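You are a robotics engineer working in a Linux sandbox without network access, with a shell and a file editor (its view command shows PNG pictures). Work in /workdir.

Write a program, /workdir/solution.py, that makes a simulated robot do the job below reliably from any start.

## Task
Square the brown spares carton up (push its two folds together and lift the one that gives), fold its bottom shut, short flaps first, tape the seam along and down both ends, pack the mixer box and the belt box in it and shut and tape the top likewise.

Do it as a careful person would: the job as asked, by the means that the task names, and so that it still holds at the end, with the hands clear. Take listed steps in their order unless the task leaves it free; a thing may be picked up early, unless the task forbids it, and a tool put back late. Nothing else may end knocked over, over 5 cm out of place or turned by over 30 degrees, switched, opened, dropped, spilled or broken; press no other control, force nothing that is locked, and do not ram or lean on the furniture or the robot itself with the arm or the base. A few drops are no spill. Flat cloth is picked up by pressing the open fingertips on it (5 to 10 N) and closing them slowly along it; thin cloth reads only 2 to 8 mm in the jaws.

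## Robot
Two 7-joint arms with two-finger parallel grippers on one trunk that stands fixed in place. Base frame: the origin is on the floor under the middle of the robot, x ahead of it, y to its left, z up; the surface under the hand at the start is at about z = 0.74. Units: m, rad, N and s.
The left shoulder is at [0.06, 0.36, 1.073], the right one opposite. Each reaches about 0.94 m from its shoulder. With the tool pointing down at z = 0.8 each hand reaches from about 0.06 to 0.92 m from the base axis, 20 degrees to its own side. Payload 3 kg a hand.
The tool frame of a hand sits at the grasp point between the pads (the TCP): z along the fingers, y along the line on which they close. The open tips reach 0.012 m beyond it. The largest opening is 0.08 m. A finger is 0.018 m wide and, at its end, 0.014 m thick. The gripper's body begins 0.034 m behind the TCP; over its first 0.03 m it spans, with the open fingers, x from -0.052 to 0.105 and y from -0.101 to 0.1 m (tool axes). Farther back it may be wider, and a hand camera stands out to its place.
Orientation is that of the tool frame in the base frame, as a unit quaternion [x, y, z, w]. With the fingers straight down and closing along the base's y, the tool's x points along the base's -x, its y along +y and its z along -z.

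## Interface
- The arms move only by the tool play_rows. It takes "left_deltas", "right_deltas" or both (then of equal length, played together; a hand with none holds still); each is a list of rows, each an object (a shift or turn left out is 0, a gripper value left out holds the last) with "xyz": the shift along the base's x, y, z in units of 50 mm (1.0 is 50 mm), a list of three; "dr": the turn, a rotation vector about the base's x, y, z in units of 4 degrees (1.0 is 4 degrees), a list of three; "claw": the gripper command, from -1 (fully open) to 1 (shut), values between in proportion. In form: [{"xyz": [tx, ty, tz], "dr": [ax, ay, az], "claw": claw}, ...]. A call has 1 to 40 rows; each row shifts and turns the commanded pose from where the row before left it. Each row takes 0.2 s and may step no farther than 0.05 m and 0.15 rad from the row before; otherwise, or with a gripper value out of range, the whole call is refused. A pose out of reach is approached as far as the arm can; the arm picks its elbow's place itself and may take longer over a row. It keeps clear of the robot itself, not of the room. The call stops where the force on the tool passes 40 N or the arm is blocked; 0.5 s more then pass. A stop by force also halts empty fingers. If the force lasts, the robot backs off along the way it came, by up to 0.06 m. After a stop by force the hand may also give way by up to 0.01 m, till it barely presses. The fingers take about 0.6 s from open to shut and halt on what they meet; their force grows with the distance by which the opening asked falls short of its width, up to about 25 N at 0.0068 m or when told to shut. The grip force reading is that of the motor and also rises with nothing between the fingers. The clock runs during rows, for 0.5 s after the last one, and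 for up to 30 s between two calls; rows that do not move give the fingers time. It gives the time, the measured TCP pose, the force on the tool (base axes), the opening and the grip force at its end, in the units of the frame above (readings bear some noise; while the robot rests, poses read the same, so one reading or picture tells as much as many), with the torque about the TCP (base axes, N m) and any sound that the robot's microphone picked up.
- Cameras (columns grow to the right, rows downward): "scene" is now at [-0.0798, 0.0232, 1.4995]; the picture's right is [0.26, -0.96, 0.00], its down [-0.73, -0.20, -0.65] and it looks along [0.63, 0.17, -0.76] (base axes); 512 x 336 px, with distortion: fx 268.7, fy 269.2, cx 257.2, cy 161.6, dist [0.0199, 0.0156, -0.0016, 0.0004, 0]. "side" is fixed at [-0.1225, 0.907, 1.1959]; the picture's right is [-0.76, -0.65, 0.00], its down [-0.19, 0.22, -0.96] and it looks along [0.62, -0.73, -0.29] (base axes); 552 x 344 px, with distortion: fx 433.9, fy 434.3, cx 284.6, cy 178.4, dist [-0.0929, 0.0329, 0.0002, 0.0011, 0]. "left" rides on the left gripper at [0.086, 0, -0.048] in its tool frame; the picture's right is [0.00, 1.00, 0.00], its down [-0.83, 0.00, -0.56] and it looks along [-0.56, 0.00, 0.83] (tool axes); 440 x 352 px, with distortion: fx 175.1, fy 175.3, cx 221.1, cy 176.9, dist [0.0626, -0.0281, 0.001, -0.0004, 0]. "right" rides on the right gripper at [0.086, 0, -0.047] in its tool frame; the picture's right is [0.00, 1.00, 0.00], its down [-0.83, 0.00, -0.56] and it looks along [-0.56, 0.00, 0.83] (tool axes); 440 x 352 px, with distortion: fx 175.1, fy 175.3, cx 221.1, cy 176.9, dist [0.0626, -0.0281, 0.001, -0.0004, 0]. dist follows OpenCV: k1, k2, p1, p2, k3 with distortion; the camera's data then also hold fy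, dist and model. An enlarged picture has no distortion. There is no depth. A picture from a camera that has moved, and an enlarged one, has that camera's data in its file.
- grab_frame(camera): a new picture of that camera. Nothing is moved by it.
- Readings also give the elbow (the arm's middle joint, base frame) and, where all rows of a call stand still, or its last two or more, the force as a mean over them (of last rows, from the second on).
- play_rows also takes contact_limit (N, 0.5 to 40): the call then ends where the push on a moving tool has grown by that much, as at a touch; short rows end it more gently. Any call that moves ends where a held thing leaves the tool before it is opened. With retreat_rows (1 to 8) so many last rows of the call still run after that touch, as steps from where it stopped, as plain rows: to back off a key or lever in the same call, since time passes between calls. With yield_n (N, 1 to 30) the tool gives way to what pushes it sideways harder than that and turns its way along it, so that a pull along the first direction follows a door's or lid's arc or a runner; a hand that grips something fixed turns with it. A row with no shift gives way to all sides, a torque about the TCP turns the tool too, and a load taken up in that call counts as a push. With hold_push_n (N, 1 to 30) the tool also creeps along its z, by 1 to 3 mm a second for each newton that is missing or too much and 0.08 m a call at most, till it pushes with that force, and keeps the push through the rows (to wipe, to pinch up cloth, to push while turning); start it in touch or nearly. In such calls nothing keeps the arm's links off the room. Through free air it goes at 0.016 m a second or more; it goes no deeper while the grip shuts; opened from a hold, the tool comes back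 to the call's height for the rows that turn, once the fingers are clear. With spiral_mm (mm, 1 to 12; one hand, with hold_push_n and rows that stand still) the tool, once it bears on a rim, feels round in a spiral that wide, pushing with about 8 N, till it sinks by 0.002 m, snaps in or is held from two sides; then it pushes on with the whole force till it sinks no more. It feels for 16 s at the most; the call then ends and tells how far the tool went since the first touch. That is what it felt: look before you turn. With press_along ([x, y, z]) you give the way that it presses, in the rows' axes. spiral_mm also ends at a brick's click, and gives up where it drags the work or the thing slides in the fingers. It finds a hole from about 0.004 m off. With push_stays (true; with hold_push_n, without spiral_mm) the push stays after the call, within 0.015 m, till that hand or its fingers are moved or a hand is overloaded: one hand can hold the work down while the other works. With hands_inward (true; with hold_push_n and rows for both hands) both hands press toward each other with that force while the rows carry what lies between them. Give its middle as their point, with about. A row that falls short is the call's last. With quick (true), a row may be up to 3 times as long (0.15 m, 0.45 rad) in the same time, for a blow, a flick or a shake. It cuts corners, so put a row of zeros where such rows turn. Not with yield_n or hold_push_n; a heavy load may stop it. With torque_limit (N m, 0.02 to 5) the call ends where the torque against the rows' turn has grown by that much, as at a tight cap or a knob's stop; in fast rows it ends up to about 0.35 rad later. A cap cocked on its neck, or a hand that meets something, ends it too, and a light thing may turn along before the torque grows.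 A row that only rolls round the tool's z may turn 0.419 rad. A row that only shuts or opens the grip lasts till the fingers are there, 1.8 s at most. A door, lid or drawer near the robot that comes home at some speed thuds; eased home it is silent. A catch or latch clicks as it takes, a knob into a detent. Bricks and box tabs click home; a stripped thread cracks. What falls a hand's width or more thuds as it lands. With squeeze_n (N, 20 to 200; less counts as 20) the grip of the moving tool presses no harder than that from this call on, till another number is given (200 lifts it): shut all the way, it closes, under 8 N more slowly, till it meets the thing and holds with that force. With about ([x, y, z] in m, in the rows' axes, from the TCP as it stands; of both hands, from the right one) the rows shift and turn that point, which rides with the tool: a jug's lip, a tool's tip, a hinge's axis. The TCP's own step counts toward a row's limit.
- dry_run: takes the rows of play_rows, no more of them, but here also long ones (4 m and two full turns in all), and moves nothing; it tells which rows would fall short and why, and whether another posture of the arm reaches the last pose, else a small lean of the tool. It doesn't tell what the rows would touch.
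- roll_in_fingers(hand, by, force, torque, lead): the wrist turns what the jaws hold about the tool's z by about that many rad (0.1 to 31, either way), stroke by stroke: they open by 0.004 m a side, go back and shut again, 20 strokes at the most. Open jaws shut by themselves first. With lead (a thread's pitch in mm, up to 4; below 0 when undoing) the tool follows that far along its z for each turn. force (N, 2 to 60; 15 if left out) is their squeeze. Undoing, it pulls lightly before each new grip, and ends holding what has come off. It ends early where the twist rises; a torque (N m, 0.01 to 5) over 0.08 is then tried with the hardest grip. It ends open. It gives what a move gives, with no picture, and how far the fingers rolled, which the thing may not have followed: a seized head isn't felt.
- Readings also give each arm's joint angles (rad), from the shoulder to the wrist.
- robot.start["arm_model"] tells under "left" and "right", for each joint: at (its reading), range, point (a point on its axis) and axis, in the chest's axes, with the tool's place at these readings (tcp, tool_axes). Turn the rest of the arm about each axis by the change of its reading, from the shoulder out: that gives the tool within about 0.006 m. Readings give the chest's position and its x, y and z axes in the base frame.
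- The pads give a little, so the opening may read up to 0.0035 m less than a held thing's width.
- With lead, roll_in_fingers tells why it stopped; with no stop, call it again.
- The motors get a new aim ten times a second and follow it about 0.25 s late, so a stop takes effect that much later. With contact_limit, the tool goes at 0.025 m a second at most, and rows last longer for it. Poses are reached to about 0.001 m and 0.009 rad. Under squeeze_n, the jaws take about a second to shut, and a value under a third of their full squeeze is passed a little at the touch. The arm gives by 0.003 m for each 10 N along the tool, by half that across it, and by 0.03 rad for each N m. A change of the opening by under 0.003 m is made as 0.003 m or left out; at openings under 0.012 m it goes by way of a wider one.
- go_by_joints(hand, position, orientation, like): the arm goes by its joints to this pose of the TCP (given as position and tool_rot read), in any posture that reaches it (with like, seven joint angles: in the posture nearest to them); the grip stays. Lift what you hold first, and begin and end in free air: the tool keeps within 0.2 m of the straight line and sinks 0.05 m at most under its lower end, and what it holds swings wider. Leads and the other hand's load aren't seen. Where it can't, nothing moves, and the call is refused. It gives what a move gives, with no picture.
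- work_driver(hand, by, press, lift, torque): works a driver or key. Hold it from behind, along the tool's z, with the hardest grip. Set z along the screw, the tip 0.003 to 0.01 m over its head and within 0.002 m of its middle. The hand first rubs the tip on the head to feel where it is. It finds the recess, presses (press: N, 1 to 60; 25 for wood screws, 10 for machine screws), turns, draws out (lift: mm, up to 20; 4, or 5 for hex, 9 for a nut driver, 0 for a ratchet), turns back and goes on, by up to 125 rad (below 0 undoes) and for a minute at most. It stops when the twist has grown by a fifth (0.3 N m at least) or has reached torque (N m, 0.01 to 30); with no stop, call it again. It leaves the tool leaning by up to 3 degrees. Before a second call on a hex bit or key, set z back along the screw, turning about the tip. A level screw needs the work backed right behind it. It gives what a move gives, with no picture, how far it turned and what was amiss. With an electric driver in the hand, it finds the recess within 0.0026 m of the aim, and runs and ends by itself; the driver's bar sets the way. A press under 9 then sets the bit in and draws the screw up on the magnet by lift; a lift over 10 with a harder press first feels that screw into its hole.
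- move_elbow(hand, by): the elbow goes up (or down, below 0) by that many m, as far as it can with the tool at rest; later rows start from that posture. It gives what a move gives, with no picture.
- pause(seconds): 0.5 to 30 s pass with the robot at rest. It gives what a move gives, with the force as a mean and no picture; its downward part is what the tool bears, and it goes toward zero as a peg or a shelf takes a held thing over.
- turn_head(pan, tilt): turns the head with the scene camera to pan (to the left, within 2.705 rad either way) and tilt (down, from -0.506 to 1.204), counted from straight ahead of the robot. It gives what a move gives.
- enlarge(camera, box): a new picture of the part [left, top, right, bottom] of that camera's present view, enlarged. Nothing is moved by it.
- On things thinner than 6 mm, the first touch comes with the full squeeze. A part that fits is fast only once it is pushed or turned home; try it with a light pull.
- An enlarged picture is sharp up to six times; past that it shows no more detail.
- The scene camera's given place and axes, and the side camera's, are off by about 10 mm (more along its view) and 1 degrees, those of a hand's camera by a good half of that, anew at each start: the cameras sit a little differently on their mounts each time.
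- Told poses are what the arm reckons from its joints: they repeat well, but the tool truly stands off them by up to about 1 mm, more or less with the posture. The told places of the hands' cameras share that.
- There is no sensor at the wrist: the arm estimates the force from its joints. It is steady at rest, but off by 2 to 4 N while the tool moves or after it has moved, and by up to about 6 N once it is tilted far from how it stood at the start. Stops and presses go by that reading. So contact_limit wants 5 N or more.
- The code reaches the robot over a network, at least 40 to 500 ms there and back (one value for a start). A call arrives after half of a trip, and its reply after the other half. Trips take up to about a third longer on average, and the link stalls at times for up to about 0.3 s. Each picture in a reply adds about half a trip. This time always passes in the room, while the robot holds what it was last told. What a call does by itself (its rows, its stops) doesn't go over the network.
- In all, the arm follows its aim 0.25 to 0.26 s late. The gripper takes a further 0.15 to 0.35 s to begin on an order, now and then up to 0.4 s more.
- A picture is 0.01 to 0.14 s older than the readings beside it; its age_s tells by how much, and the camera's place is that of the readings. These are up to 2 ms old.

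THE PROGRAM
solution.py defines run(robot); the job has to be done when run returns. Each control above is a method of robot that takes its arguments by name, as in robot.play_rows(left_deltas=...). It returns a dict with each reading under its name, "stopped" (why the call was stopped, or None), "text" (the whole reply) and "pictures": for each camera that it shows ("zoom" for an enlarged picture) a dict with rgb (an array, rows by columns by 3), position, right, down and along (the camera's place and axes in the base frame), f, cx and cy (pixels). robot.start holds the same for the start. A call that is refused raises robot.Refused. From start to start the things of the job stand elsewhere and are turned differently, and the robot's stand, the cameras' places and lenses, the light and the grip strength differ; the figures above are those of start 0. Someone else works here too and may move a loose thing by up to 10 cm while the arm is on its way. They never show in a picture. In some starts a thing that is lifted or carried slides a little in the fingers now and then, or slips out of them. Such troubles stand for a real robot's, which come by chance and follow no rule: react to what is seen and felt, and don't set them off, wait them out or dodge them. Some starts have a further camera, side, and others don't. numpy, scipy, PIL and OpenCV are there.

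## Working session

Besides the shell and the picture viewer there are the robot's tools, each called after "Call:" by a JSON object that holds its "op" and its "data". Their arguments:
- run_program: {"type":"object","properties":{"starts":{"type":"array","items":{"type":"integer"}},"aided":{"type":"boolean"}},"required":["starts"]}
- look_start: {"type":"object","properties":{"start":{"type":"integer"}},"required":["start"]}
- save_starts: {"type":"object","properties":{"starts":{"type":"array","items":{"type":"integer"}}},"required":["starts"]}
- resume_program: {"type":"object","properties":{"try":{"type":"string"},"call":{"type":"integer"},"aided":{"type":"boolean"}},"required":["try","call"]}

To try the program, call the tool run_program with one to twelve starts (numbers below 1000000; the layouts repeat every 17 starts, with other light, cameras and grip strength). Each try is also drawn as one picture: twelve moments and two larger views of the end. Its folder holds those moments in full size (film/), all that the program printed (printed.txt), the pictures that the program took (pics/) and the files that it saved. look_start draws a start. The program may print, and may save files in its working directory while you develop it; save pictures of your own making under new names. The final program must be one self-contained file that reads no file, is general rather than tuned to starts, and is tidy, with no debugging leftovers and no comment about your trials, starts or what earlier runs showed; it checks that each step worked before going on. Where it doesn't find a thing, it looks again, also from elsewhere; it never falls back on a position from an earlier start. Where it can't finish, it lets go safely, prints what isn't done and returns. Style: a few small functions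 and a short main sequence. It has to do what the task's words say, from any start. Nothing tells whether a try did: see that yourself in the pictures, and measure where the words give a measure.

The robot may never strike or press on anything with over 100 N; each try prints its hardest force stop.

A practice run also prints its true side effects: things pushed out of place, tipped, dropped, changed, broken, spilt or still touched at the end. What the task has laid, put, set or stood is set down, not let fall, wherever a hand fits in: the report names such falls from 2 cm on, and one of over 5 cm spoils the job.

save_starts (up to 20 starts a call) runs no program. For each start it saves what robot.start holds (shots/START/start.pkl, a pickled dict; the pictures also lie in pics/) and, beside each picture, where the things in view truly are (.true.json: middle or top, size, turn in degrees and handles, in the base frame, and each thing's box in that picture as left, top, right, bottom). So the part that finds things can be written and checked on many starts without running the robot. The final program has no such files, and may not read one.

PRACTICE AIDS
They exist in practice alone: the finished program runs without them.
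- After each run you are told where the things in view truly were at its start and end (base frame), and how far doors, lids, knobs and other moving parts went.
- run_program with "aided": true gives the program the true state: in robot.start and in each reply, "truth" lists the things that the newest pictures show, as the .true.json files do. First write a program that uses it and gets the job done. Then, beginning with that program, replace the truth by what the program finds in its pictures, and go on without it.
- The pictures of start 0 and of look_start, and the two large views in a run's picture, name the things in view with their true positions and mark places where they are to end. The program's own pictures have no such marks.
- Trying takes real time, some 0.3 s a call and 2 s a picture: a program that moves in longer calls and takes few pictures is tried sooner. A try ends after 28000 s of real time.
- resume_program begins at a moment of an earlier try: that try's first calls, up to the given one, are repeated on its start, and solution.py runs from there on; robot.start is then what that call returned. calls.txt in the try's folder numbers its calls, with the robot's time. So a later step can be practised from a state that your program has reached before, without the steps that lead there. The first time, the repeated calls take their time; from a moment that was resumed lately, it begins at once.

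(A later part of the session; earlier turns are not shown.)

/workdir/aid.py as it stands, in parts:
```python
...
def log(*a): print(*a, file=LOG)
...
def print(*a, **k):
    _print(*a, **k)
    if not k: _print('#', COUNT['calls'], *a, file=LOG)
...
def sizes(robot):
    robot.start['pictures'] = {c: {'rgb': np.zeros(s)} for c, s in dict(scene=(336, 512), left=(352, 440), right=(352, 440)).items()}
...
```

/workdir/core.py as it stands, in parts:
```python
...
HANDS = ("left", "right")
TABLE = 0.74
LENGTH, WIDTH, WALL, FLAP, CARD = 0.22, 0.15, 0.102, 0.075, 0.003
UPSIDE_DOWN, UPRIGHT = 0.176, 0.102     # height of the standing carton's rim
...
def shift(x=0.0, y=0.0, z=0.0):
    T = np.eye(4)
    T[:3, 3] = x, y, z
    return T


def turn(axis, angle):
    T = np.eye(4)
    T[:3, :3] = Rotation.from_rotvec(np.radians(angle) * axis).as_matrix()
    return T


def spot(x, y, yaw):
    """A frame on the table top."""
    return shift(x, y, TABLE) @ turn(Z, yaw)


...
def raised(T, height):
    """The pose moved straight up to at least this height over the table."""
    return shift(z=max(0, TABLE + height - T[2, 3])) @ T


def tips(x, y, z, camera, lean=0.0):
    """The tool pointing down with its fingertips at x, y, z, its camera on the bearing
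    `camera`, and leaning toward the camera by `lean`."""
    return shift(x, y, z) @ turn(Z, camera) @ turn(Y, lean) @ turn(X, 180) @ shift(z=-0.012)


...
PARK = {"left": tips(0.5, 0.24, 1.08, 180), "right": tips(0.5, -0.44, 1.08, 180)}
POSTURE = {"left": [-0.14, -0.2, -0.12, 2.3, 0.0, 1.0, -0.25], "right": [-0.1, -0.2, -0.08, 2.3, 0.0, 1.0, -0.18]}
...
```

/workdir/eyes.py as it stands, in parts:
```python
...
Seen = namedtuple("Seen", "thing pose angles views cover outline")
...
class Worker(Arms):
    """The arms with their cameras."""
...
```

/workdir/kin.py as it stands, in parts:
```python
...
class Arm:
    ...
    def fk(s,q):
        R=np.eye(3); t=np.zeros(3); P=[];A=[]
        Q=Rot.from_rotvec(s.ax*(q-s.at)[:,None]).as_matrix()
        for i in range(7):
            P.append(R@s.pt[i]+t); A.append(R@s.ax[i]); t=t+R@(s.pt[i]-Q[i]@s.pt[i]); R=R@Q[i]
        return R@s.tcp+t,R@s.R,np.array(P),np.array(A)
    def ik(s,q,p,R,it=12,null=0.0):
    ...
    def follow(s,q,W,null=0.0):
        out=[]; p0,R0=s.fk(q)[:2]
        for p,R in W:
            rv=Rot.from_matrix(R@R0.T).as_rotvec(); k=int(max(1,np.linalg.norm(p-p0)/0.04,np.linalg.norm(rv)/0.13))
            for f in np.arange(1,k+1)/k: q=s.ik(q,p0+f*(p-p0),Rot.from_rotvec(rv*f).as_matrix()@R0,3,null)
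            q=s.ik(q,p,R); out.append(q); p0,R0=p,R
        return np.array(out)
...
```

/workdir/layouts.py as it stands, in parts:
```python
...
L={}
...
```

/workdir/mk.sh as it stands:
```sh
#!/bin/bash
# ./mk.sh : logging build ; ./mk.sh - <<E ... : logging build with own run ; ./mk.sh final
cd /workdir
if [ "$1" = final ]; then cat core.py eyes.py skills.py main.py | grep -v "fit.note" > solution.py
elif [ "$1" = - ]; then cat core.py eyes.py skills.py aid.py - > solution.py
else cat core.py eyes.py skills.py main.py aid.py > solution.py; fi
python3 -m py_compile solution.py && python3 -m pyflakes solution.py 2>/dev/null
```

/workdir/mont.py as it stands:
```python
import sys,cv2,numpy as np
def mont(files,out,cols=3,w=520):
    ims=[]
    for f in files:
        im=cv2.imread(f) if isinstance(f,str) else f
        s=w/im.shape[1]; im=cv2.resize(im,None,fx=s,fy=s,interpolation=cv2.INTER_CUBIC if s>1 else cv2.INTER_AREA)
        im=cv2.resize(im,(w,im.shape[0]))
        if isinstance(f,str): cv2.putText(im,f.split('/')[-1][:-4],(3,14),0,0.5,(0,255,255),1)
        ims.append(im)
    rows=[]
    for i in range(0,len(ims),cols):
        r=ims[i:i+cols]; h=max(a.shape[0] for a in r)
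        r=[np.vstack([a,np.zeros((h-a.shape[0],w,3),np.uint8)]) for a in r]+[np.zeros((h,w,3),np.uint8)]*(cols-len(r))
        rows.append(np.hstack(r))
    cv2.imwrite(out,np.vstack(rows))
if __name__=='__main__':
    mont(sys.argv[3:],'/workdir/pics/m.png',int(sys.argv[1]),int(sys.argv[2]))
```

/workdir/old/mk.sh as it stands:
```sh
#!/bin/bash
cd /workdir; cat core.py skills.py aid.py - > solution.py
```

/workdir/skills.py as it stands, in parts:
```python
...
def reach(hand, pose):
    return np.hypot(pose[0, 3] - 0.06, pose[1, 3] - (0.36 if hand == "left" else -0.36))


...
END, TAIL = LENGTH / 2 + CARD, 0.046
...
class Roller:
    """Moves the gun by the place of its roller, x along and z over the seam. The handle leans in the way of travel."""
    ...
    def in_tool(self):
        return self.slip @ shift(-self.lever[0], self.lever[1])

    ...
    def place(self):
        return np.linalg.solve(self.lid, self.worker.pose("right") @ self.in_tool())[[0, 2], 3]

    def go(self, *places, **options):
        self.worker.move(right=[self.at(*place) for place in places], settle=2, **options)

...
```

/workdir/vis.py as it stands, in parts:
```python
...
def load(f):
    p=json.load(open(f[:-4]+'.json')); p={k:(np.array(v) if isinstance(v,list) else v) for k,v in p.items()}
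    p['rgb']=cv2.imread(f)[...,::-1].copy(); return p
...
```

```bash
cd /workdir
python3 - <<'E'
import json,glob
for s in range(17):
    T={}
    for f in glob.glob('/workdir/shots/%d/pics/*.true.json'%s):
        for t in json.load(open(f))['things']: T[t['name']]=t
    l=T.get('leaflet',{}); g=T['red tape gun']; c=T['brown spares carton']
    print(s,'leaflet',l.get('centre'),l.get('size'),l.get('yaw'),l.get('tilt'),'| gun',g['handles'][0][:2],g['yaw'],'| flat',c['centre'][:2],c['yaw'],'| mix',T['mixer box']['centre'][:2],'belt',T['belt box']['centre'][:2], [k for k in T if 'carton' not in k and k not in('leaflet','red tape gun','mixer box','belt box')])
E
sed -n 1,40p layouts.py | head -30
```

```text
0 leaflet None None None None | gun [0.45, -0.306] 8.0 | flat [0.586, -0.001] -15.0 | mix [0.657, 0.243] belt [0.441, 0.292] []
1 leaflet None None None None | gun [0.53, -0.47] 10.0 | flat [0.585, -0.035] -90.0 | mix [0.559, 0.243] belt [0.736, 0.246] []
2 leaflet None None None None | gun [0.587, -0.43] 24.0 | flat [0.646, 0.01] -83.0 | mix [0.466, 0.143] belt [0.589, 0.247] []
3 leaflet [0.972, -0.223, 0.873] [0.42, 0.193, 0.265] -98.0 0 | gun [0.492, -0.621] 22.0 | flat [0.571, -0.13] -109.0 | mix [0.491, 0.123] belt [0.689, 0.076] ['invoice binder']
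4 leaflet [0.942, -0.167, 0.873] [0.42, 0.193, 0.265] -93.0 0 | gun [0.527, -0.511] -9.0 | flat [0.598, -0.133] -72.0 | mix [0.596, 0.202] belt [0.501, 0.07] []
5 leaflet None None None None | gun [0.511, -0.467] 0.0 | flat [0.67, -0.103] -73.0 | mix [0.697, 0.177] belt [0.55, 0.224] []
6 leaflet None None None None | gun [0.53, -0.57] 10.0 | flat [0.585, -0.135] -90.0 | mix [0.672, 0.179] belt [0.48, 0.047] []
import json,glob,numpy as np
L={}
for i in range(17):
    T={}
    for f in glob.glob('/workdir/shots/%d/pics/*.true.json'%i):
        for t in json.load(open(f))['things']: T[t['name']]=t
    L[i]=T
if __name__=='__main__':
    for i,T in L.items():
        s='%2d'%i
        for k in ('brown spares carton','mixer box','belt box','red tape gun','leaflet'):
            t=T.get(k); s+=' | %s'%('%.2f %5.2f %4d'%(*t['centre'][:2],t['yaw']) if t else '      -        ')
        print(s,[(k,T[k]['centre'][:2]) for k in T if 'carton' not in k and k not in ('mixer box','belt box','red tape gun','leaflet')])Traceback (most recent call last):
  File "<stdin>", line 6, in <module>
KeyError: 'red tape gun'
```

```bash
cd /workdir; python3 layouts.py; python3 - <<'E'
from layouts import L
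import json,glob
print([ (i,T['red tape gun']['handles'][0][:2]) for i,T in L.items() if 'red tape gun' in T])
print(L[3].get('invoice binder'))
E
python3 mont.py 2 800 shots/9/pics/*side.png shots/14/pics/*scene.png
```

```text
 0 | 0.59 -0.00  -15 | 0.66  0.24 -178 | 0.44  0.29  155 | 0.54 -0.28    8 |       -         []
 1 | 0.58 -0.04  -90 | 0.56  0.24   63 | 0.74  0.25   80 | 0.62 -0.44   10 |       -         []
 2 | 0.65  0.01  -83 | 0.47  0.14   94 | 0.59  0.25   57 | 0.67 -0.38   24 |       -         []
 3 | 0.57 -0.13 -109 | 0.49  0.12  168 | 0.69  0.08   16 | 0.57 -0.57   22 | 0.97 -0.22  -98 [('invoice binder', [0.99, 0.33])]
 4 | 0.60 -0.13  -72 | 0.60  0.20  153 | 0.50  0.07   49 | 0.62 -0.51   -9 | 0.94 -0.17  -93 []
 5 | 0.67 -0.10  -73 | 0.70  0.18  -11 | 0.55  0.22  -42 | 0.60 -0.45    0 |       -         []
 6 | 0.58 -0.14  -90 | 0.67  0.18  172 | 0.48  0.05  154 | 0.62 -0.54   10 |       -         []
 7 | 0.53 -0.12  -73 | 0.40  0.10 -134 | 0.59  0.10  107 |       -         |       -         [('invoice binder', [0.94, 0.33])]
 8 | 0.65  0.04  -68 | 0.53  0.24  154 | 0.71  0.26  -93 | 0.66 -0.40  -13 |       -         []
 9 | 0.43 -0.07  -80 | 0.65  0.17    5 | 0.47  0.13  120 | 0.52 -0.45   34 | 0.87 -0.04 -103 [('invoice binder', [0.94, 0.43])]
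10 | 0.55 -0.14  -88 | 0.53  0.22  -85 | 0.66  0.08 -141 | 0.64 -0.52   35 |       -         []
11 |       -         | 0.48  0.20   45 | 0.54  0.07   44 | 0.57 -0.54   19 | 0.88 -0.18  -74 [('invoice binder', [0.89, 0.33])]
12 | 0.53 -0.15  -90 | 0.37  0.06  103 | 0.55  0.08  134 | 0.58 -0.53    6 |       -         [('invoice binder', [0.89, 0.33])]
13 | 0.60 -0.15  -80 | 0.67  0.07  -23 | 0.80 -0.12 -169 | 0.69 -0.55    9 |       -         []
14 | 0.37 -0.12  -94 | 0.30  0.12  -85 | 0.56  0.06  164 | 0.49 -0.48   23 | 0.84 -0.14  -87 [('invoice binder', [0.89, 0.33])]
15 | 0.66 -0.07 -115 | 0.49  0.15  -90 | 0.63  0.23  101 | 0.58 -0.53   26 |       -         []
16 | 0.43 -0.12 -111 | 0.33  0.16 -162 | 0.55  0.09 -157 | 0.41 -0.51   22 | 0.84 -0.11  -89 [('invoice binder', [0.84, 0.33])]
[(0, [0.45, -0.306]), (1, [0.53, -0.47]), (2, [0.587, -0.43]), (3, [0.492, -0.621]), (4, [0.527, -0.511]), (5, [0.511, -0.467]), (6, [0.53, -0.57]), (8, [0.561, -0.399]), (9, [0.453, -0.515]), (10, [0.569, -0.586]), (11, [0.489, -0.587]), (12, [0.492, -0.558]), (13, [0.602, -0.58]), (14, [0.407, -0.532]), (15, [0.503, -0.583]), (16, [0.327, -0.555])]
{'name': 'invoice binder', 'centre': [0.99, 0.33, 0.865], 'size': [0.078, 0.2, 0.25], 'yaw': -90.0, 'tilt': 0, 'foot_top_z': [0.74, 0.99], 'box': [245, 227, 328, 375]}
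```

View /workdir/pics/m.png

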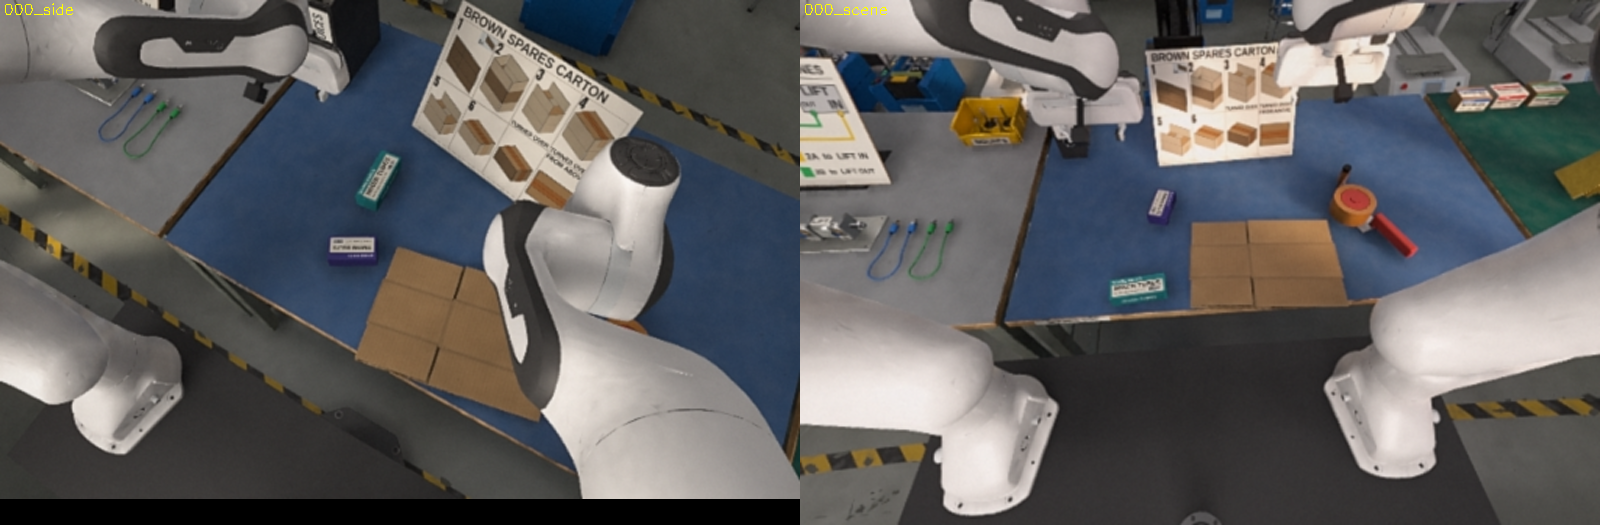

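```bash
cd /workdir; nproc; cat > reach.py <<'E'
"""offline reach check: fake arms follow the paths from the park posture"""
import numpy as np, sys
from kin import Arm
exec(open('core.py').read()+open('eyes.py').read()+open('skills.py').read())
np.seterr(all='ignore')
ARM={h:Arm(h) for h in HANDS}
for a in ARM.values(): a.lim[3,0]=0.5
def chain(h,q):
    p,R,P,A=ARM[h].fk(q); z=R[:,2]; K=[P[0],P[3],P[4],p-0.222*z,p-0.11*z]
    return np.vstack([np.linspace(a,b,6) for a,b in zip(K,K[1:])])
class Fake(Worker):
    sounds='rip snap'
    def __setattr__(s,k,v):
        if k!='sounds': object.__setattr__(s,k,v)
    def __init__(s):
        s.worst={h:(9,0,0) for h in HANDS}; s.d=(9,0); s.n=0; s.places={}; s.taken_at={}; s.low=9; s.things={}; s.Q=[]; s.park()
    def park(s):
        s.aim=dict(PARK); s.q={h:ARM[h].ik(np.array(POSTURE[h]),PARK[h][:3,3],PARK[h][:3,:3]) for h in HANDS}
    def move(s,**k):
        P={h:k[h] for h in HANDS if h in k}; s.n+=1
        for i in range(max(map(len,P.values()))):
            for h in P:
                T=P[h][min(i,len(P[h])-1)]; a=ARM[h]; s.aim[h]=T
                if s.worst[h][0]<-0.5: continue
                s.q[h]=q=a.follow(s.q[h],[(T[:3,3],T[:3,:3])],null=0.05)[0]
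                m=np.minimum(q-a.lim[:,0],a.lim[:,1]-q); v=m.min() if np.linalg.norm(a.fk(q)[0]-T[:3,3])<0.002 else -9
                if v<s.worst[h][0]: s.worst[h]=(max(v,-9),m.argmin()+1,s.n)
            C=[chain(h,s.q[h]) for h in HANDS]; s.low=min(s.low,*(c[:,2].min()-TABLE for c in C))
            s.d=min(s.d,(np.linalg.norm(C[0][:,None]-C[1][None],axis=2).min(),s.n))
        s.Q.append(dict(s.q))
    def pose(s,h): return s.aim[h]
    def grip(s,*a): pass
    def call(s,*a,**k): pass
    def jaws(s,*a): pass
    def confirm(s,thing,pose,*a): return pose
    def find(s,thing): return seen(thing,s.things[thing])
    def set_down(s,hand,goal,gap): s.move(**{hand:[goal]})
    def __str__(f): return ' '.join('%5.2f j%d m%-2d'%f.worst[h] if f.worst[h][0]<9 else '      -     ' for h in HANDS)+' d%.2f m%d low%.2f'%(*f.d,f.low)
def seen(thing,pose): return Seen(thing,pose,np.zeros(5),0,0,0)
handle_in_hand=lambda w: np.eye(4)
E
cat > t.py <<'E'
exec(open('reach.py').read())
from multiprocessing import Pool
def one(a):
    flip,yaw,x,y=a; out=[]
    for rim in (UPSIDE_DOWN,UPRIGHT):
        f=Fake(); r=Roller(f,spot(x,y,yaw)@shift(z=rim+CARD),0); r.lever[0]=0.188
        F=turn(Z,180*flip); r.slip=F
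        g=spot(.5,-.52,15)@tips(.047,0,.015,180)@F
        if flip: f.move(right=[spot(.5,-.5,0)@tips(0,0,.3,b) for b in (240,300)])
        f.move(right=[raised(g,.3),g,raised(g,rim+.18)]); f.worst['right']=(9,0,0); f.n=0
        for p in [(0.05,.1,0),(END+.03,.05,-45),(END+.01,-TAIL,-45),(END,0.01,-20),(0,0.01,5),(-END,0.01,30),(-END-.01,0,66),(-END-.01,-TAIL,66),(-END-.04,-TAIL,40)]: r.go(p)
        out.append(f.worst['right'])
    return min(out)
if __name__=='__main__':
    for flip,yaws in ((0,(20,0,-10,-20,-30,-40,-50)),(1,(-10,-30,-50,-70,-90))):
        for x in (.48,.555):
            ys=(-.18,-.11,-.04,.03,.1); A=[(flip,yaw,x,y) for yaw in yaws for y in ys]
            with Pool() as p: R=p.map(one,A)
            print('flip',flip,'x',x,ys)
            for i,yaw in enumerate(yaws): print('%4d'%yaw,' | '.join('%5.2f j%d m%d'%r for r in R[i*5:i*5+5]))
E
time OMP_NUM_THREADS=1 python3 t.py
```

```text
2
flip 0 x 0.48 (-0.18, -0.11, -0.04, 0.03, 0.1)
  20  0.05 j4 m7 | -0.05 j4 m7 | -9.00 j4 m2 | -9.00 j4 m2 | -9.00 j4 m2
   0 -0.54 j4 m7 | -0.43 j4 m7 | -0.21 j4 m7 | -0.01 j4 m7 |  0.16 j7 m2
 -10 -9.00 j6 m7 | -0.29 j4 m7 | -0.08 j4 m7 | -0.09 j5 m7 | -0.13 j5 m7
 -20 -0.33 j4 m8 | -0.32 j5 m8 | -0.34 j5 m8 | -0.37 j5 m7 | -0.40 j5 m7
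 -30 -0.57 j5 m8 | -0.54 j5 m7 | -0.58 j5 m7 | -0.61 j5 m7 | -0.64 j5 m7
 -40 -0.69 j5 m7 | -0.77 j5 m7 | -0.79 j5 m7 | -0.60 j5 m6 | -0.70 j5 m6
 -50 -0.90 j5 m7 | -0.64 j5 m6 | -0.78 j5 m6 | -0.88 j5 m6 | -0.94 j5 m6
flip 0 x 0.555 (-0.18, -0.11, -0.04, 0.03, 0.1)
  20 -9.00 j5 m2 | -9.00 j2 m2 | -9.00 j5 m2 | -9.00 j2 m2 | -9.00 j4 m2
   0 -0.13 j4 m7 | -0.11 j4 m7 | -9.00 j4 m2 | -9.00 j7 m2 | -9.00 j5 m2
 -10 -0.23 j4 m7 | -0.12 j4 m7 |  0.05 j4 m7 |  0.15 j7 m2 |  0.08 j7 m2
 -20 -0.18 j4 m7 | -0.01 j4 m7 | -0.04 j5 m7 | -0.13 j5 m7 | -0.20 j5 m7
 -30 -0.09 j5 m8 | -0.23 j5 m7 | -0.33 j5 m7 | -0.41 j5 m7 | -0.47 j5 m7
 -40 -0.39 j5 m8 | -0.50 j5 m7 | -0.58 j5 m7 | -0.65 j5 m7 | -0.65 j5 m7
 -50 -0.64 j5 m7 | -0.73 j5 m7 | -0.59 j5 m6 | -0.71 j5 m6 | -0.81 j5 m6
flip 1 x 0.48 (-0.18, -0.11, -0.04, 0.03, 0.1)
 -10 -9.00 j6 m7 | -0.71 j7 m8 | -0.51 j7 m7 | -0.58 j7 m7 | -0.63 j7 m7
 -30 -0.57 j5 m8 | -0.64 j7 m7 | -0.74 j7 m7 | -0.82 j7 m7 | -0.92 j7 m7
 -50 -0.91 j5 m7 | -0.63 j5 m6 | -0.78 j5 m6 | -0.88 j5 m6 | -0.95 j5 m6
 -70 -1.04 j5 m6 | -0.56 j5 m5 | -0.55 j5 m1 | -0.77 j5 m1 | -0.99 j5 m1
 -90 -0.82 j5 m2 | -0.53 j5 m2 | -0.83 j7 m6 | -0.92 j7 m6 | -1.03 j7 m6
flip 1 x 0.555 (-0.18, -0.11, -0.04, 0.03, 0.1)
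 -10 -0.66 j7 m8 | -0.64 j7 m8 | -0.62 j7 m8 | -0.53 j7 m7 | -0.56 j7 m7
 -30 -0.56 j7 m7 | -0.62 j7 m7 | -0.69 j7 m7 | -0.75 j7 m7 | -0.81 j7 m7
 -50 -0.76 j7 m7 | -0.88 j7 m7 | -0.59 j5 m6 | -0.71 j5 m6 | -0.82 j5 m6
 -70 -0.85 j5 m6 | -0.99 j5 m6 | -0.63 j5 m5 | -0.68 j5 m1 | -0.88 j5 m1
 -90 -0.70 j5 m2 | -0.75 j7 m6 | -0.84 j7 m6 | -0.94 j7 m6 | -1.06 j7 m6
real	0m6.254s
user	0m10.644s
sys	0m0.213s
```

```bash
cd /workdir
./mk.sh - <<'E'
def run(robot):
    sizes(robot); w = Worker(robot)
    w.call('grab_frame', camera='scene')
    lid = spot(.5485, -.0565, 19.8) @ shift(z=UPSIDE_DOWN + CARD)
    r = Roller(w, lid, 0); r.lever[0] = 0.19
    w.move(right=[shift(z=0.015) @ w.aim['right']], step=0.005)
    lean = -22
    for tilt, x in ((0, 0.075), (3, 0.05), (-3, 0.03), (0, 0.1)):
        r.slip = turn(Y, 5.3 - tilt)
        r.go((x, 0.018, lean), step=0.008); r.go((x, 0.014, lean), step=0.003)
        free = np.array(w.now['right_wrist_torque']); w.sounds = ''
        for z in np.arange(0.011, 0.002, -0.0006):
            r.go((x, z, lean), (x - 0.006, z, lean), step=0.003)
            t = (np.array(w.now['right_wrist_torque']) - free) @ lid[:3, 1]
            log('## tilt', tilt, 'z %.1f at %.1f torque %.2f F %.1f gap %.1f' % (z * 1e3, 1e3 * r.place()[1], t, t / 0.103, w.now['right_finger_gap'] * 1e3), w.sounds)
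            if 'rip' in w.sounds: break
            r.go((x - 0.006, 0.014, lean), (x, 0.014, lean), step=0.004)
        w.sounds = ''
        r.go((x, 0.1, lean), (x - 0.03, 0.18, lean), step=0.02); log('## lifted', w.sounds); w.sounds = ''
        r.go((x, 0.03, lean), step=0.02); log('## down', w.sounds)
    w.call('enlarge', camera='scene', box=[150, 40, 400, 240])
E
```

```text
(no output)
```

Call:
{"op": "resume_program", "data": {"try": "050_start17", "call": 168, "aided": true}}

```text
start 17: the program ran to its end; ended at 477 s after 43 calls; force stops 0; side effects: sc carton back bottom is still touched; sc carton front bottom is still touched; sc gun is still touched; picture: runs/057_start17/film.png
truly, at the start (base frame, m): brown spares carton middle [0.586, -0.001, 0.742], turned -15.0 degrees; mixer box middle [0.657, 0.243, 0.759], turned -178.0 degrees; brown spares carton inside top [0.575, -0.044, 0.818], turned -15.0 degrees; belt box middle [0.441, 0.292, 0.757], turned 155.0 degrees; red tape gun middle [0.54, -0.276, 0.769], turned 8.0 degrees; brown spares carton left bottom flap middle [0.531, -0.074, 0.748], turned to 0.0 degrees (shut 90.0, open 0.0); brown spares carton front bottom flap middle [0.564, -0.087, 0.742], turned to 0.0 degrees (shut 90.0, open 0.0); brown spares carton left wall middle [0.553, 0.008, 0.748], turned to 2.0 degrees (shut 90.0, open 0.0); brown spares carton back bottom flap middle [0.708, -0.126, 0.751], turned to 0.0 degrees (shut 90.0, open 0.0); brown spares carton back wall middle [0.731, -0.04, 0.751], turned to 178.0 degrees (shut 90.0, open 0.0); brown spares carton left top flap middle [0.574, 0.09, 0.748], turned to 0.0 degrees (shut 90.0, open 0.0); brown spares carton front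 top flap middle [0.609, 0.085, 0.742], turned to 0.0 degrees (shut 90.0, open 0.0); brown spares carton back top flap middle [0.754, 0.046, 0.751], turned to 0.0 degrees (shut 90.0, open 0.0)
truly, at the end (base frame, m): brown spares carton middle [0.571, -0.129, 0.866], turned 20.0 degrees; mixer box middle [0.659, 0.397, 0.759], turned 90.0 degrees; brown spares carton inside top [0.545, -0.057, 0.911], turned 20.0 degrees; belt box middle [0.44, 0.397, 0.757], turned 90.0 degrees; brown spares carton left bottom flap middle [0.48, -0.083, 0.913], turned to 90.3 degrees (shut 90.0, open 0.0); brown spares carton front bottom flap middle [0.558, -0.093, 0.917], turned to 90.3 degrees (shut 90.0, open 0.0); red tape gun middle [0.735, 0.011, 1.059], turned -160.0 degrees; brown spares carton back bottom flap middle [0.538, -0.019, 0.917], turned to 90.3 degrees (shut 90.0, open 0.0); brown spares carton left wall middle [0.443, -0.094, 0.866], turned to 87.4 degrees (shut 90.0, open 0.0); brown spares carton back wall middle [0.525, 0.017, 0.866], turned to 92.6 degrees (shut 90.0, open 0.0); brown spares carton right bottom flap middle [0.617, -0.029, 0.913], turned to 90.1 degrees (shut 90.0, open 0.0); brown spares carton left top flap middle [0.443, -0.094, 0.781], turned to -0.0 degrees (shut 90.0, open 0.0); brown spares carton back top flap middle [0.525, 0.017, 0.778], turned to 0.4 degrees (shut 90.0, open 0.0); brown spares carton right wall middle [0.653, -0.018, 0.866], turned to 87.4 degrees (shut 90.0, open 0.0); brown spares carton right top flap middle [0.653, -0.018, 0.782], turned to -0.0 degrees (shut 90.0, open 0.0); leaflet middle [1.021, 0.044, 0.873], turned -92.0 degrees
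truly, parts that move: brown spares carton left bottom flap turns from 90 (shut) to 0 (open) degrees: 0 at the start, 0 to 90.3 on the way, 90.3 at the end; brown spares carton front bottom flap turns from 90 (shut) to 0 (open) degrees: 0 at the start, 0 to 90.3 on the way, 90.3 at the end; brown spares carton left wall turns from 90 (shut) to 0 (open) degrees: 2 at the start, 2 to 87.4 on the way, 87.4 at the end; brown spares carton back bottom flap turns from 90 (shut) to 0 (open) degrees: 0 at the start, 0 to 90.3 on the way, 90.3 at the end; brown spares carton back wall turns from 90 (shut) to 0 (open) degrees: 178 at the start, 92.5 to 178 on the way, 92.6 at the end; brown spares carton left top flap turns from 90 (shut) to 0 (open) degrees: 0 at the start, 0 to 0 on the way, -0 at the end; brown spares carton front top flap turns from 90 (shut) to 0 (open) degrees: 0 at the start, 0 to 0 on the way, 0 at the end; brown spares carton back top flap turns from 90 (shut) to 0 (open) degrees: 0 at the start, 0 to 0.5 on the way, 0.4 at the end
```

```bash
cd /workdir; grep -E "##|Trouble" runs/057_start17/log.txt
```

```text
## tilt 0 z 11.0 at 10.8 torque 0.26 F 2.5 gap 22.1 rip
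## lifted snap
## down 
## tilt 3 z 11.0 at 11.3 torque 0.41 F 4.0 gap 21.8 rip
## lifted snap
## down 
## tilt -3 z 11.0 at 11.2 torque 0.42 F 4.1 gap 21.8 
## tilt -3 z 10.4 at 11.3 torque 0.40 F 3.9 gap 21.8 
## tilt -3 z 9.8 at 11.5 torque 0.38 F 3.7 gap 22.1 
## tilt -3 z 9.2 at 10.8 torque 0.52 F 5.0 gap 22.1 
## tilt -3 z 8.6 at 10.5 torque 0.49 F 4.7 gap 22.1 
## tilt -3 z 8.0 at 10.0 torque 0.48 F 4.6 gap 22.1 
## tilt -3 z 7.4 at 9.2 torque 0.51 F 5.0 gap 22.1 
## tilt -3 z 6.8 at 8.7 torque 0.59 F 5.7 gap 22.4 
## tilt -3 z 6.2 at 8.4 torque 0.55 F 5.3 gap 22.4 
## tilt -3 z 5.6 at 7.8 torque 0.51 F 5.0 gap 22.4 
## tilt -3 z 5.0 at 6.9 torque 0.57 F 5.5 gap 22.4 riprip
## lifted snap
## down 
## tilt 0 z 11.0 at 11.2 torque 0.50 F 4.8 gap 21.8 rip
## lifted snap
## down 
```

```bash
cd /workdir
./mk.sh - <<'E'
def run(robot):
    sizes(robot); w = Worker(robot)
    w.call('grab_frame', camera='scene')
    lid = spot(.5485, -.0565, 19.8) @ shift(z=UPSIDE_DOWN + CARD)
    r = Roller(w, lid, 0); r.lever[0] = 0.19; r.slip = turn(Y, 5.3)
    def axis():
        a = np.linalg.solve(r.lid, w.pose('right') @ r.in_tool())[:3, 2]
        return 'axis about z %.1f up %.1f' % (np.degrees(np.arctan2(a[0], a[1])), np.degrees(np.arcsin(a[2])))
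    def reset(x):
        w.sounds = ''
        r.go((x, 0.06, -5), (0.08, 0.17, -5), step=0.03); s = w.sounds
        r.go((x, 0.06, -5), step=0.03); log('## reset', s, '/', w.sounds)
    for skew in (12, 10, 8.5, 7, 5.5, 4, 3, 2, 0.5):
        r.skew = skew
        r.go((END + 0.026, -TAIL, -5), step=0.02); w.sounds = ''; f = axis(); t0 = np.array(w.now['right_wrist_torque'])
        d = 0.0075 + 0.025 * abs(np.sin(np.radians(skew - 2.6)))
        r.go((END + d, -TAIL, -5), (END + d, 0.008 - TAIL, -5), step=0.003)
        log('## skew', skew, 'at %.1f' % (1e3 * (r.place()[0] - END)), f, '->', axis(), (np.array(w.now['right_wrist_torque']) - t0) @ lid[:3, :3], w.sounds)
        caught = 'rip' in w.sounds
        r.go((END + 0.026, 0.008 - TAIL, -5), step=0.01)
        if caught: reset(END + 0.026)
    r.skew = 0; r.go((END + 0.026, 0.03, 0), step=0.02)
    for tilt in (7, 5.5, 4.5, 3.5, -0.5, -1.5, -2.5):
        r.slip = turn(Y, 5.3 - tilt)
        r.go((0.085, 0.025, 0), step=0.02); w.sounds = ''; t0 = np.array(w.now['right_wrist_torque'])
        z = 0.0085 + 0.025 * abs(np.sin(np.radians(tilt)))
        r.go((0.085, z, 0), (0.078, z, 0), step=0.003)
        log('## tilt', tilt, 'at %.1f' % (1e3 * r.place()[1]), w.now['right_force'], (np.array(w.now['right_wrist_torque']) - t0) @ lid[:3, :3], w.sounds)
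        caught = 'rip' in w.sounds
        r.go((0.08, 0.025, 0), step=0.01)
        if caught: reset(0.08)
E
```

```text
(no output)
```

Call:
{"op": "resume_program", "data": {"try": "050_start17", "call": 163, "aided": true}}

```text
start 17: the program ran to its end; ended at 477 s after 54 calls; force stops 0; side effects: sc carton back bottom is still touched; sc carton front bottom is still touched; sc gun is still touched; picture: runs/058_start17/film.png
truly, at the start (base frame, m): brown spares carton middle [0.586, -0.001, 0.742], turned -15.0 degrees; mixer box middle [0.657, 0.243, 0.759], turned -178.0 degrees; brown spares carton inside top [0.575, -0.044, 0.818], turned -15.0 degrees; belt box middle [0.441, 0.292, 0.757], turned 155.0 degrees; red tape gun middle [0.54, -0.276, 0.769], turned 8.0 degrees; brown spares carton left bottom flap middle [0.531, -0.074, 0.748], turned to 0.0 degrees (shut 90.0, open 0.0); brown spares carton front bottom flap middle [0.564, -0.087, 0.742], turned to 0.0 degrees (shut 90.0, open 0.0); brown spares carton left wall middle [0.553, 0.008, 0.748], turned to 2.0 degrees (shut 90.0, open 0.0); brown spares carton back bottom flap middle [0.708, -0.126, 0.751], turned to 0.0 degrees (shut 90.0, open 0.0); brown spares carton back wall middle [0.731, -0.04, 0.751], turned to 178.0 degrees (shut 90.0, open 0.0); brown spares carton left top flap middle [0.574, 0.09, 0.748], turned to 0.0 degrees (shut 90.0, open 0.0); brown spares carton front top flap middle [0.609, 0.085, 0.742], turned to 0.0 degrees (shut 90.0, open 0.0); brown spares carton back top flap middle [0.754, 0.046, 0.751], turned to 0.0 degrees (shut 90.0, open 0.0)
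truly, at the end (base frame, m): brown spares carton middle [0.571, -0.129, 0.866], turned 20.0 degrees; mixer box middle [0.659, 0.397, 0.759], turned 90.0 degrees; brown spares carton inside top [0.545, -0.057, 0.911], turned 20.0 degrees; belt box middle [0.44, 0.397, 0.757], turned 90.0 degrees; brown spares carton left bottom flap middle [0.48, -0.083, 0.913], turned to 90.1 degrees (shut 90.0, open 0.0); brown spares carton front bottom flap middle [0.558, -0.093, 0.917], turned to 90.3 degrees (shut 90.0, open 0.0); red tape gun middle [0.672, -0.015, 1.087], turned -69.0 degrees; brown spares carton back bottom flap middle [0.538, -0.019, 0.917], turned to 90.3 degrees (shut 90.0, open 0.0); brown spares carton left wall middle [0.443, -0.094, 0.866], turned to 87.4 degrees (shut 90.0, open 0.0); brown spares carton back wall middle [0.525, 0.017, 0.866], turned to 92.6 degrees (shut 90.0, open 0.0); brown spares carton right bottom flap middle [0.617, -0.029, 0.913], turned to 90.0 degrees (shut 90.0, open 0.0); brown spares carton left top flap middle [0.443, -0.094, 0.781], turned to -0.0 degrees (shut 90.0, open 0.0); brown spares carton back top flap middle [0.525, 0.017, 0.778], turned to 0.4 degrees (shut 90.0, open 0.0); brown spares carton right wall middle [0.653, -0.018, 0.866], turned to 87.4 degrees (shut 90.0, open 0.0); brown spares carton right top flap middle [0.653, -0.018, 0.782], turned to -0.0 degrees (shut 90.0, open 0.0)
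truly, parts that move: brown spares carton left bottom flap turns from 90 (shut) to 0 (open) degrees: 0 at the start, 0 to 90.2 on the way, 90.1 at the end; brown spares carton front bottom flap turns from 90 (shut) to 0 (open) degrees: 0 at the start, 0 to 90.3 on the way, 90.3 at the end; brown spares carton left wall turns from 90 (shut) to 0 (open) degrees: 2 at the start, 2 to 87.4 on the way, 87.4 at the end; brown spares carton back bottom flap turns from 90 (shut) to 0 (open) degrees: 0 at the start, 0 to 90.3 on the way, 90.3 at the end; brown spares carton back wall turns from 90 (shut) to 0 (open) degrees: 178 at the start, 92.6 to 178 on the way, 92.6 at the end; brown spares carton left top flap turns from 90 (shut) to 0 (open) degrees: 0 at the start, 0 to 0 on the way, -0 at the end; brown spares carton front top flap turns from 90 (shut) to 0 (open) degrees: 0 at the start, 0 to 0 on the way, 0 at the end; brown spares carton back top flap turns from 90 (shut) to 0 (open) degrees: 0 at the start, 0 to 0.6 on the way, 0.4 at the end
```

```bash
cd /workdir; grep -E "##|Trouble" runs/058_start17/log.txt; grep -oE "sag[-0-9.]+" runs/058_start17/log.txt | sed -n '1p;20p;40p;60p;$p'
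```

```text
## skew 12 at 14.0 axis about z 11.8 up -0.0 -> axis about z 11.8 up 0.0 [-0.207 -0.308  0.05 ] 
## skew 10 at 12.9 axis about z 9.9 up -0.0 -> axis about z 10.0 up -0.0 [ 0.039 -0.216 -0.21 ] 
## skew 8.5 at 12.7 axis about z 8.5 up -0.1 -> axis about z 8.6 up 0.0 [ 0.228 -0.369 -0.1  ] 
## skew 7 at 12.3 axis about z 6.7 up 0.1 -> axis about z 6.7 up 0.1 [ 0.077 -0.347 -0.08 ] 
## skew 5.5 at 11.6 axis about z 5.5 up -0.1 -> axis about z 5.4 up -0.1 [ 0.007 -0.513 -0.3  ] 
## skew 4 at 10.9 axis about z 4.0 up -0.2 -> axis about z 3.9 up -0.2 [ 0.221 -0.42  -0.31 ] 
## skew 3 at 10.6 axis about z 2.8 up 0.2 -> axis about z 2.7 up 0.1 [ 0.025 -0.402 -0.18 ] 
## skew 2 at 10.4 axis about z 1.8 up 0.1 -> axis about z 1.9 up 0.2 [ 0.239 -0.458 -0.07 ] 
## skew 0.5 at 11.0 axis about z 0.1 up -0.0 -> axis about z 0.3 up -0.1 [-0.039 -0.432 -0.06 ] 
## tilt 7 at 12.8 [-0.3, 0.0, -3.8] [ 0.101 -0.132 -0.1  ] 
## tilt 5.5 at 11.8 [0.2, -0.1, -4.2] [ 0.14  -0.082  0.39 ] 
## tilt 4.5 at 11.8 [0.9, 0.8, -3.6] [0.161 0.006 0.19 ] 
## tilt 3.5 at 11.4 [-1.0, 0.5, -0.9] [ 0.268  0.095 -0.03 ] rip
## reset snap / snap
## tilt -0.5 at 11.0 [-0.7, 1.3, -2.4] [ 0.17   0.088 -0.02 ] 
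## tilt -1.5 at 11.1 [-0.3, 0.7, -2.1] [0.439 0.097 0.01 ] rip
## reset snap / snap
## tilt -2.5 at 11.1 [0.3, -0.3, -0.7] [ 0.037  0.103 -0.07 ] 
sag5.2
sag5.1
sag5.0
sag5.0
```

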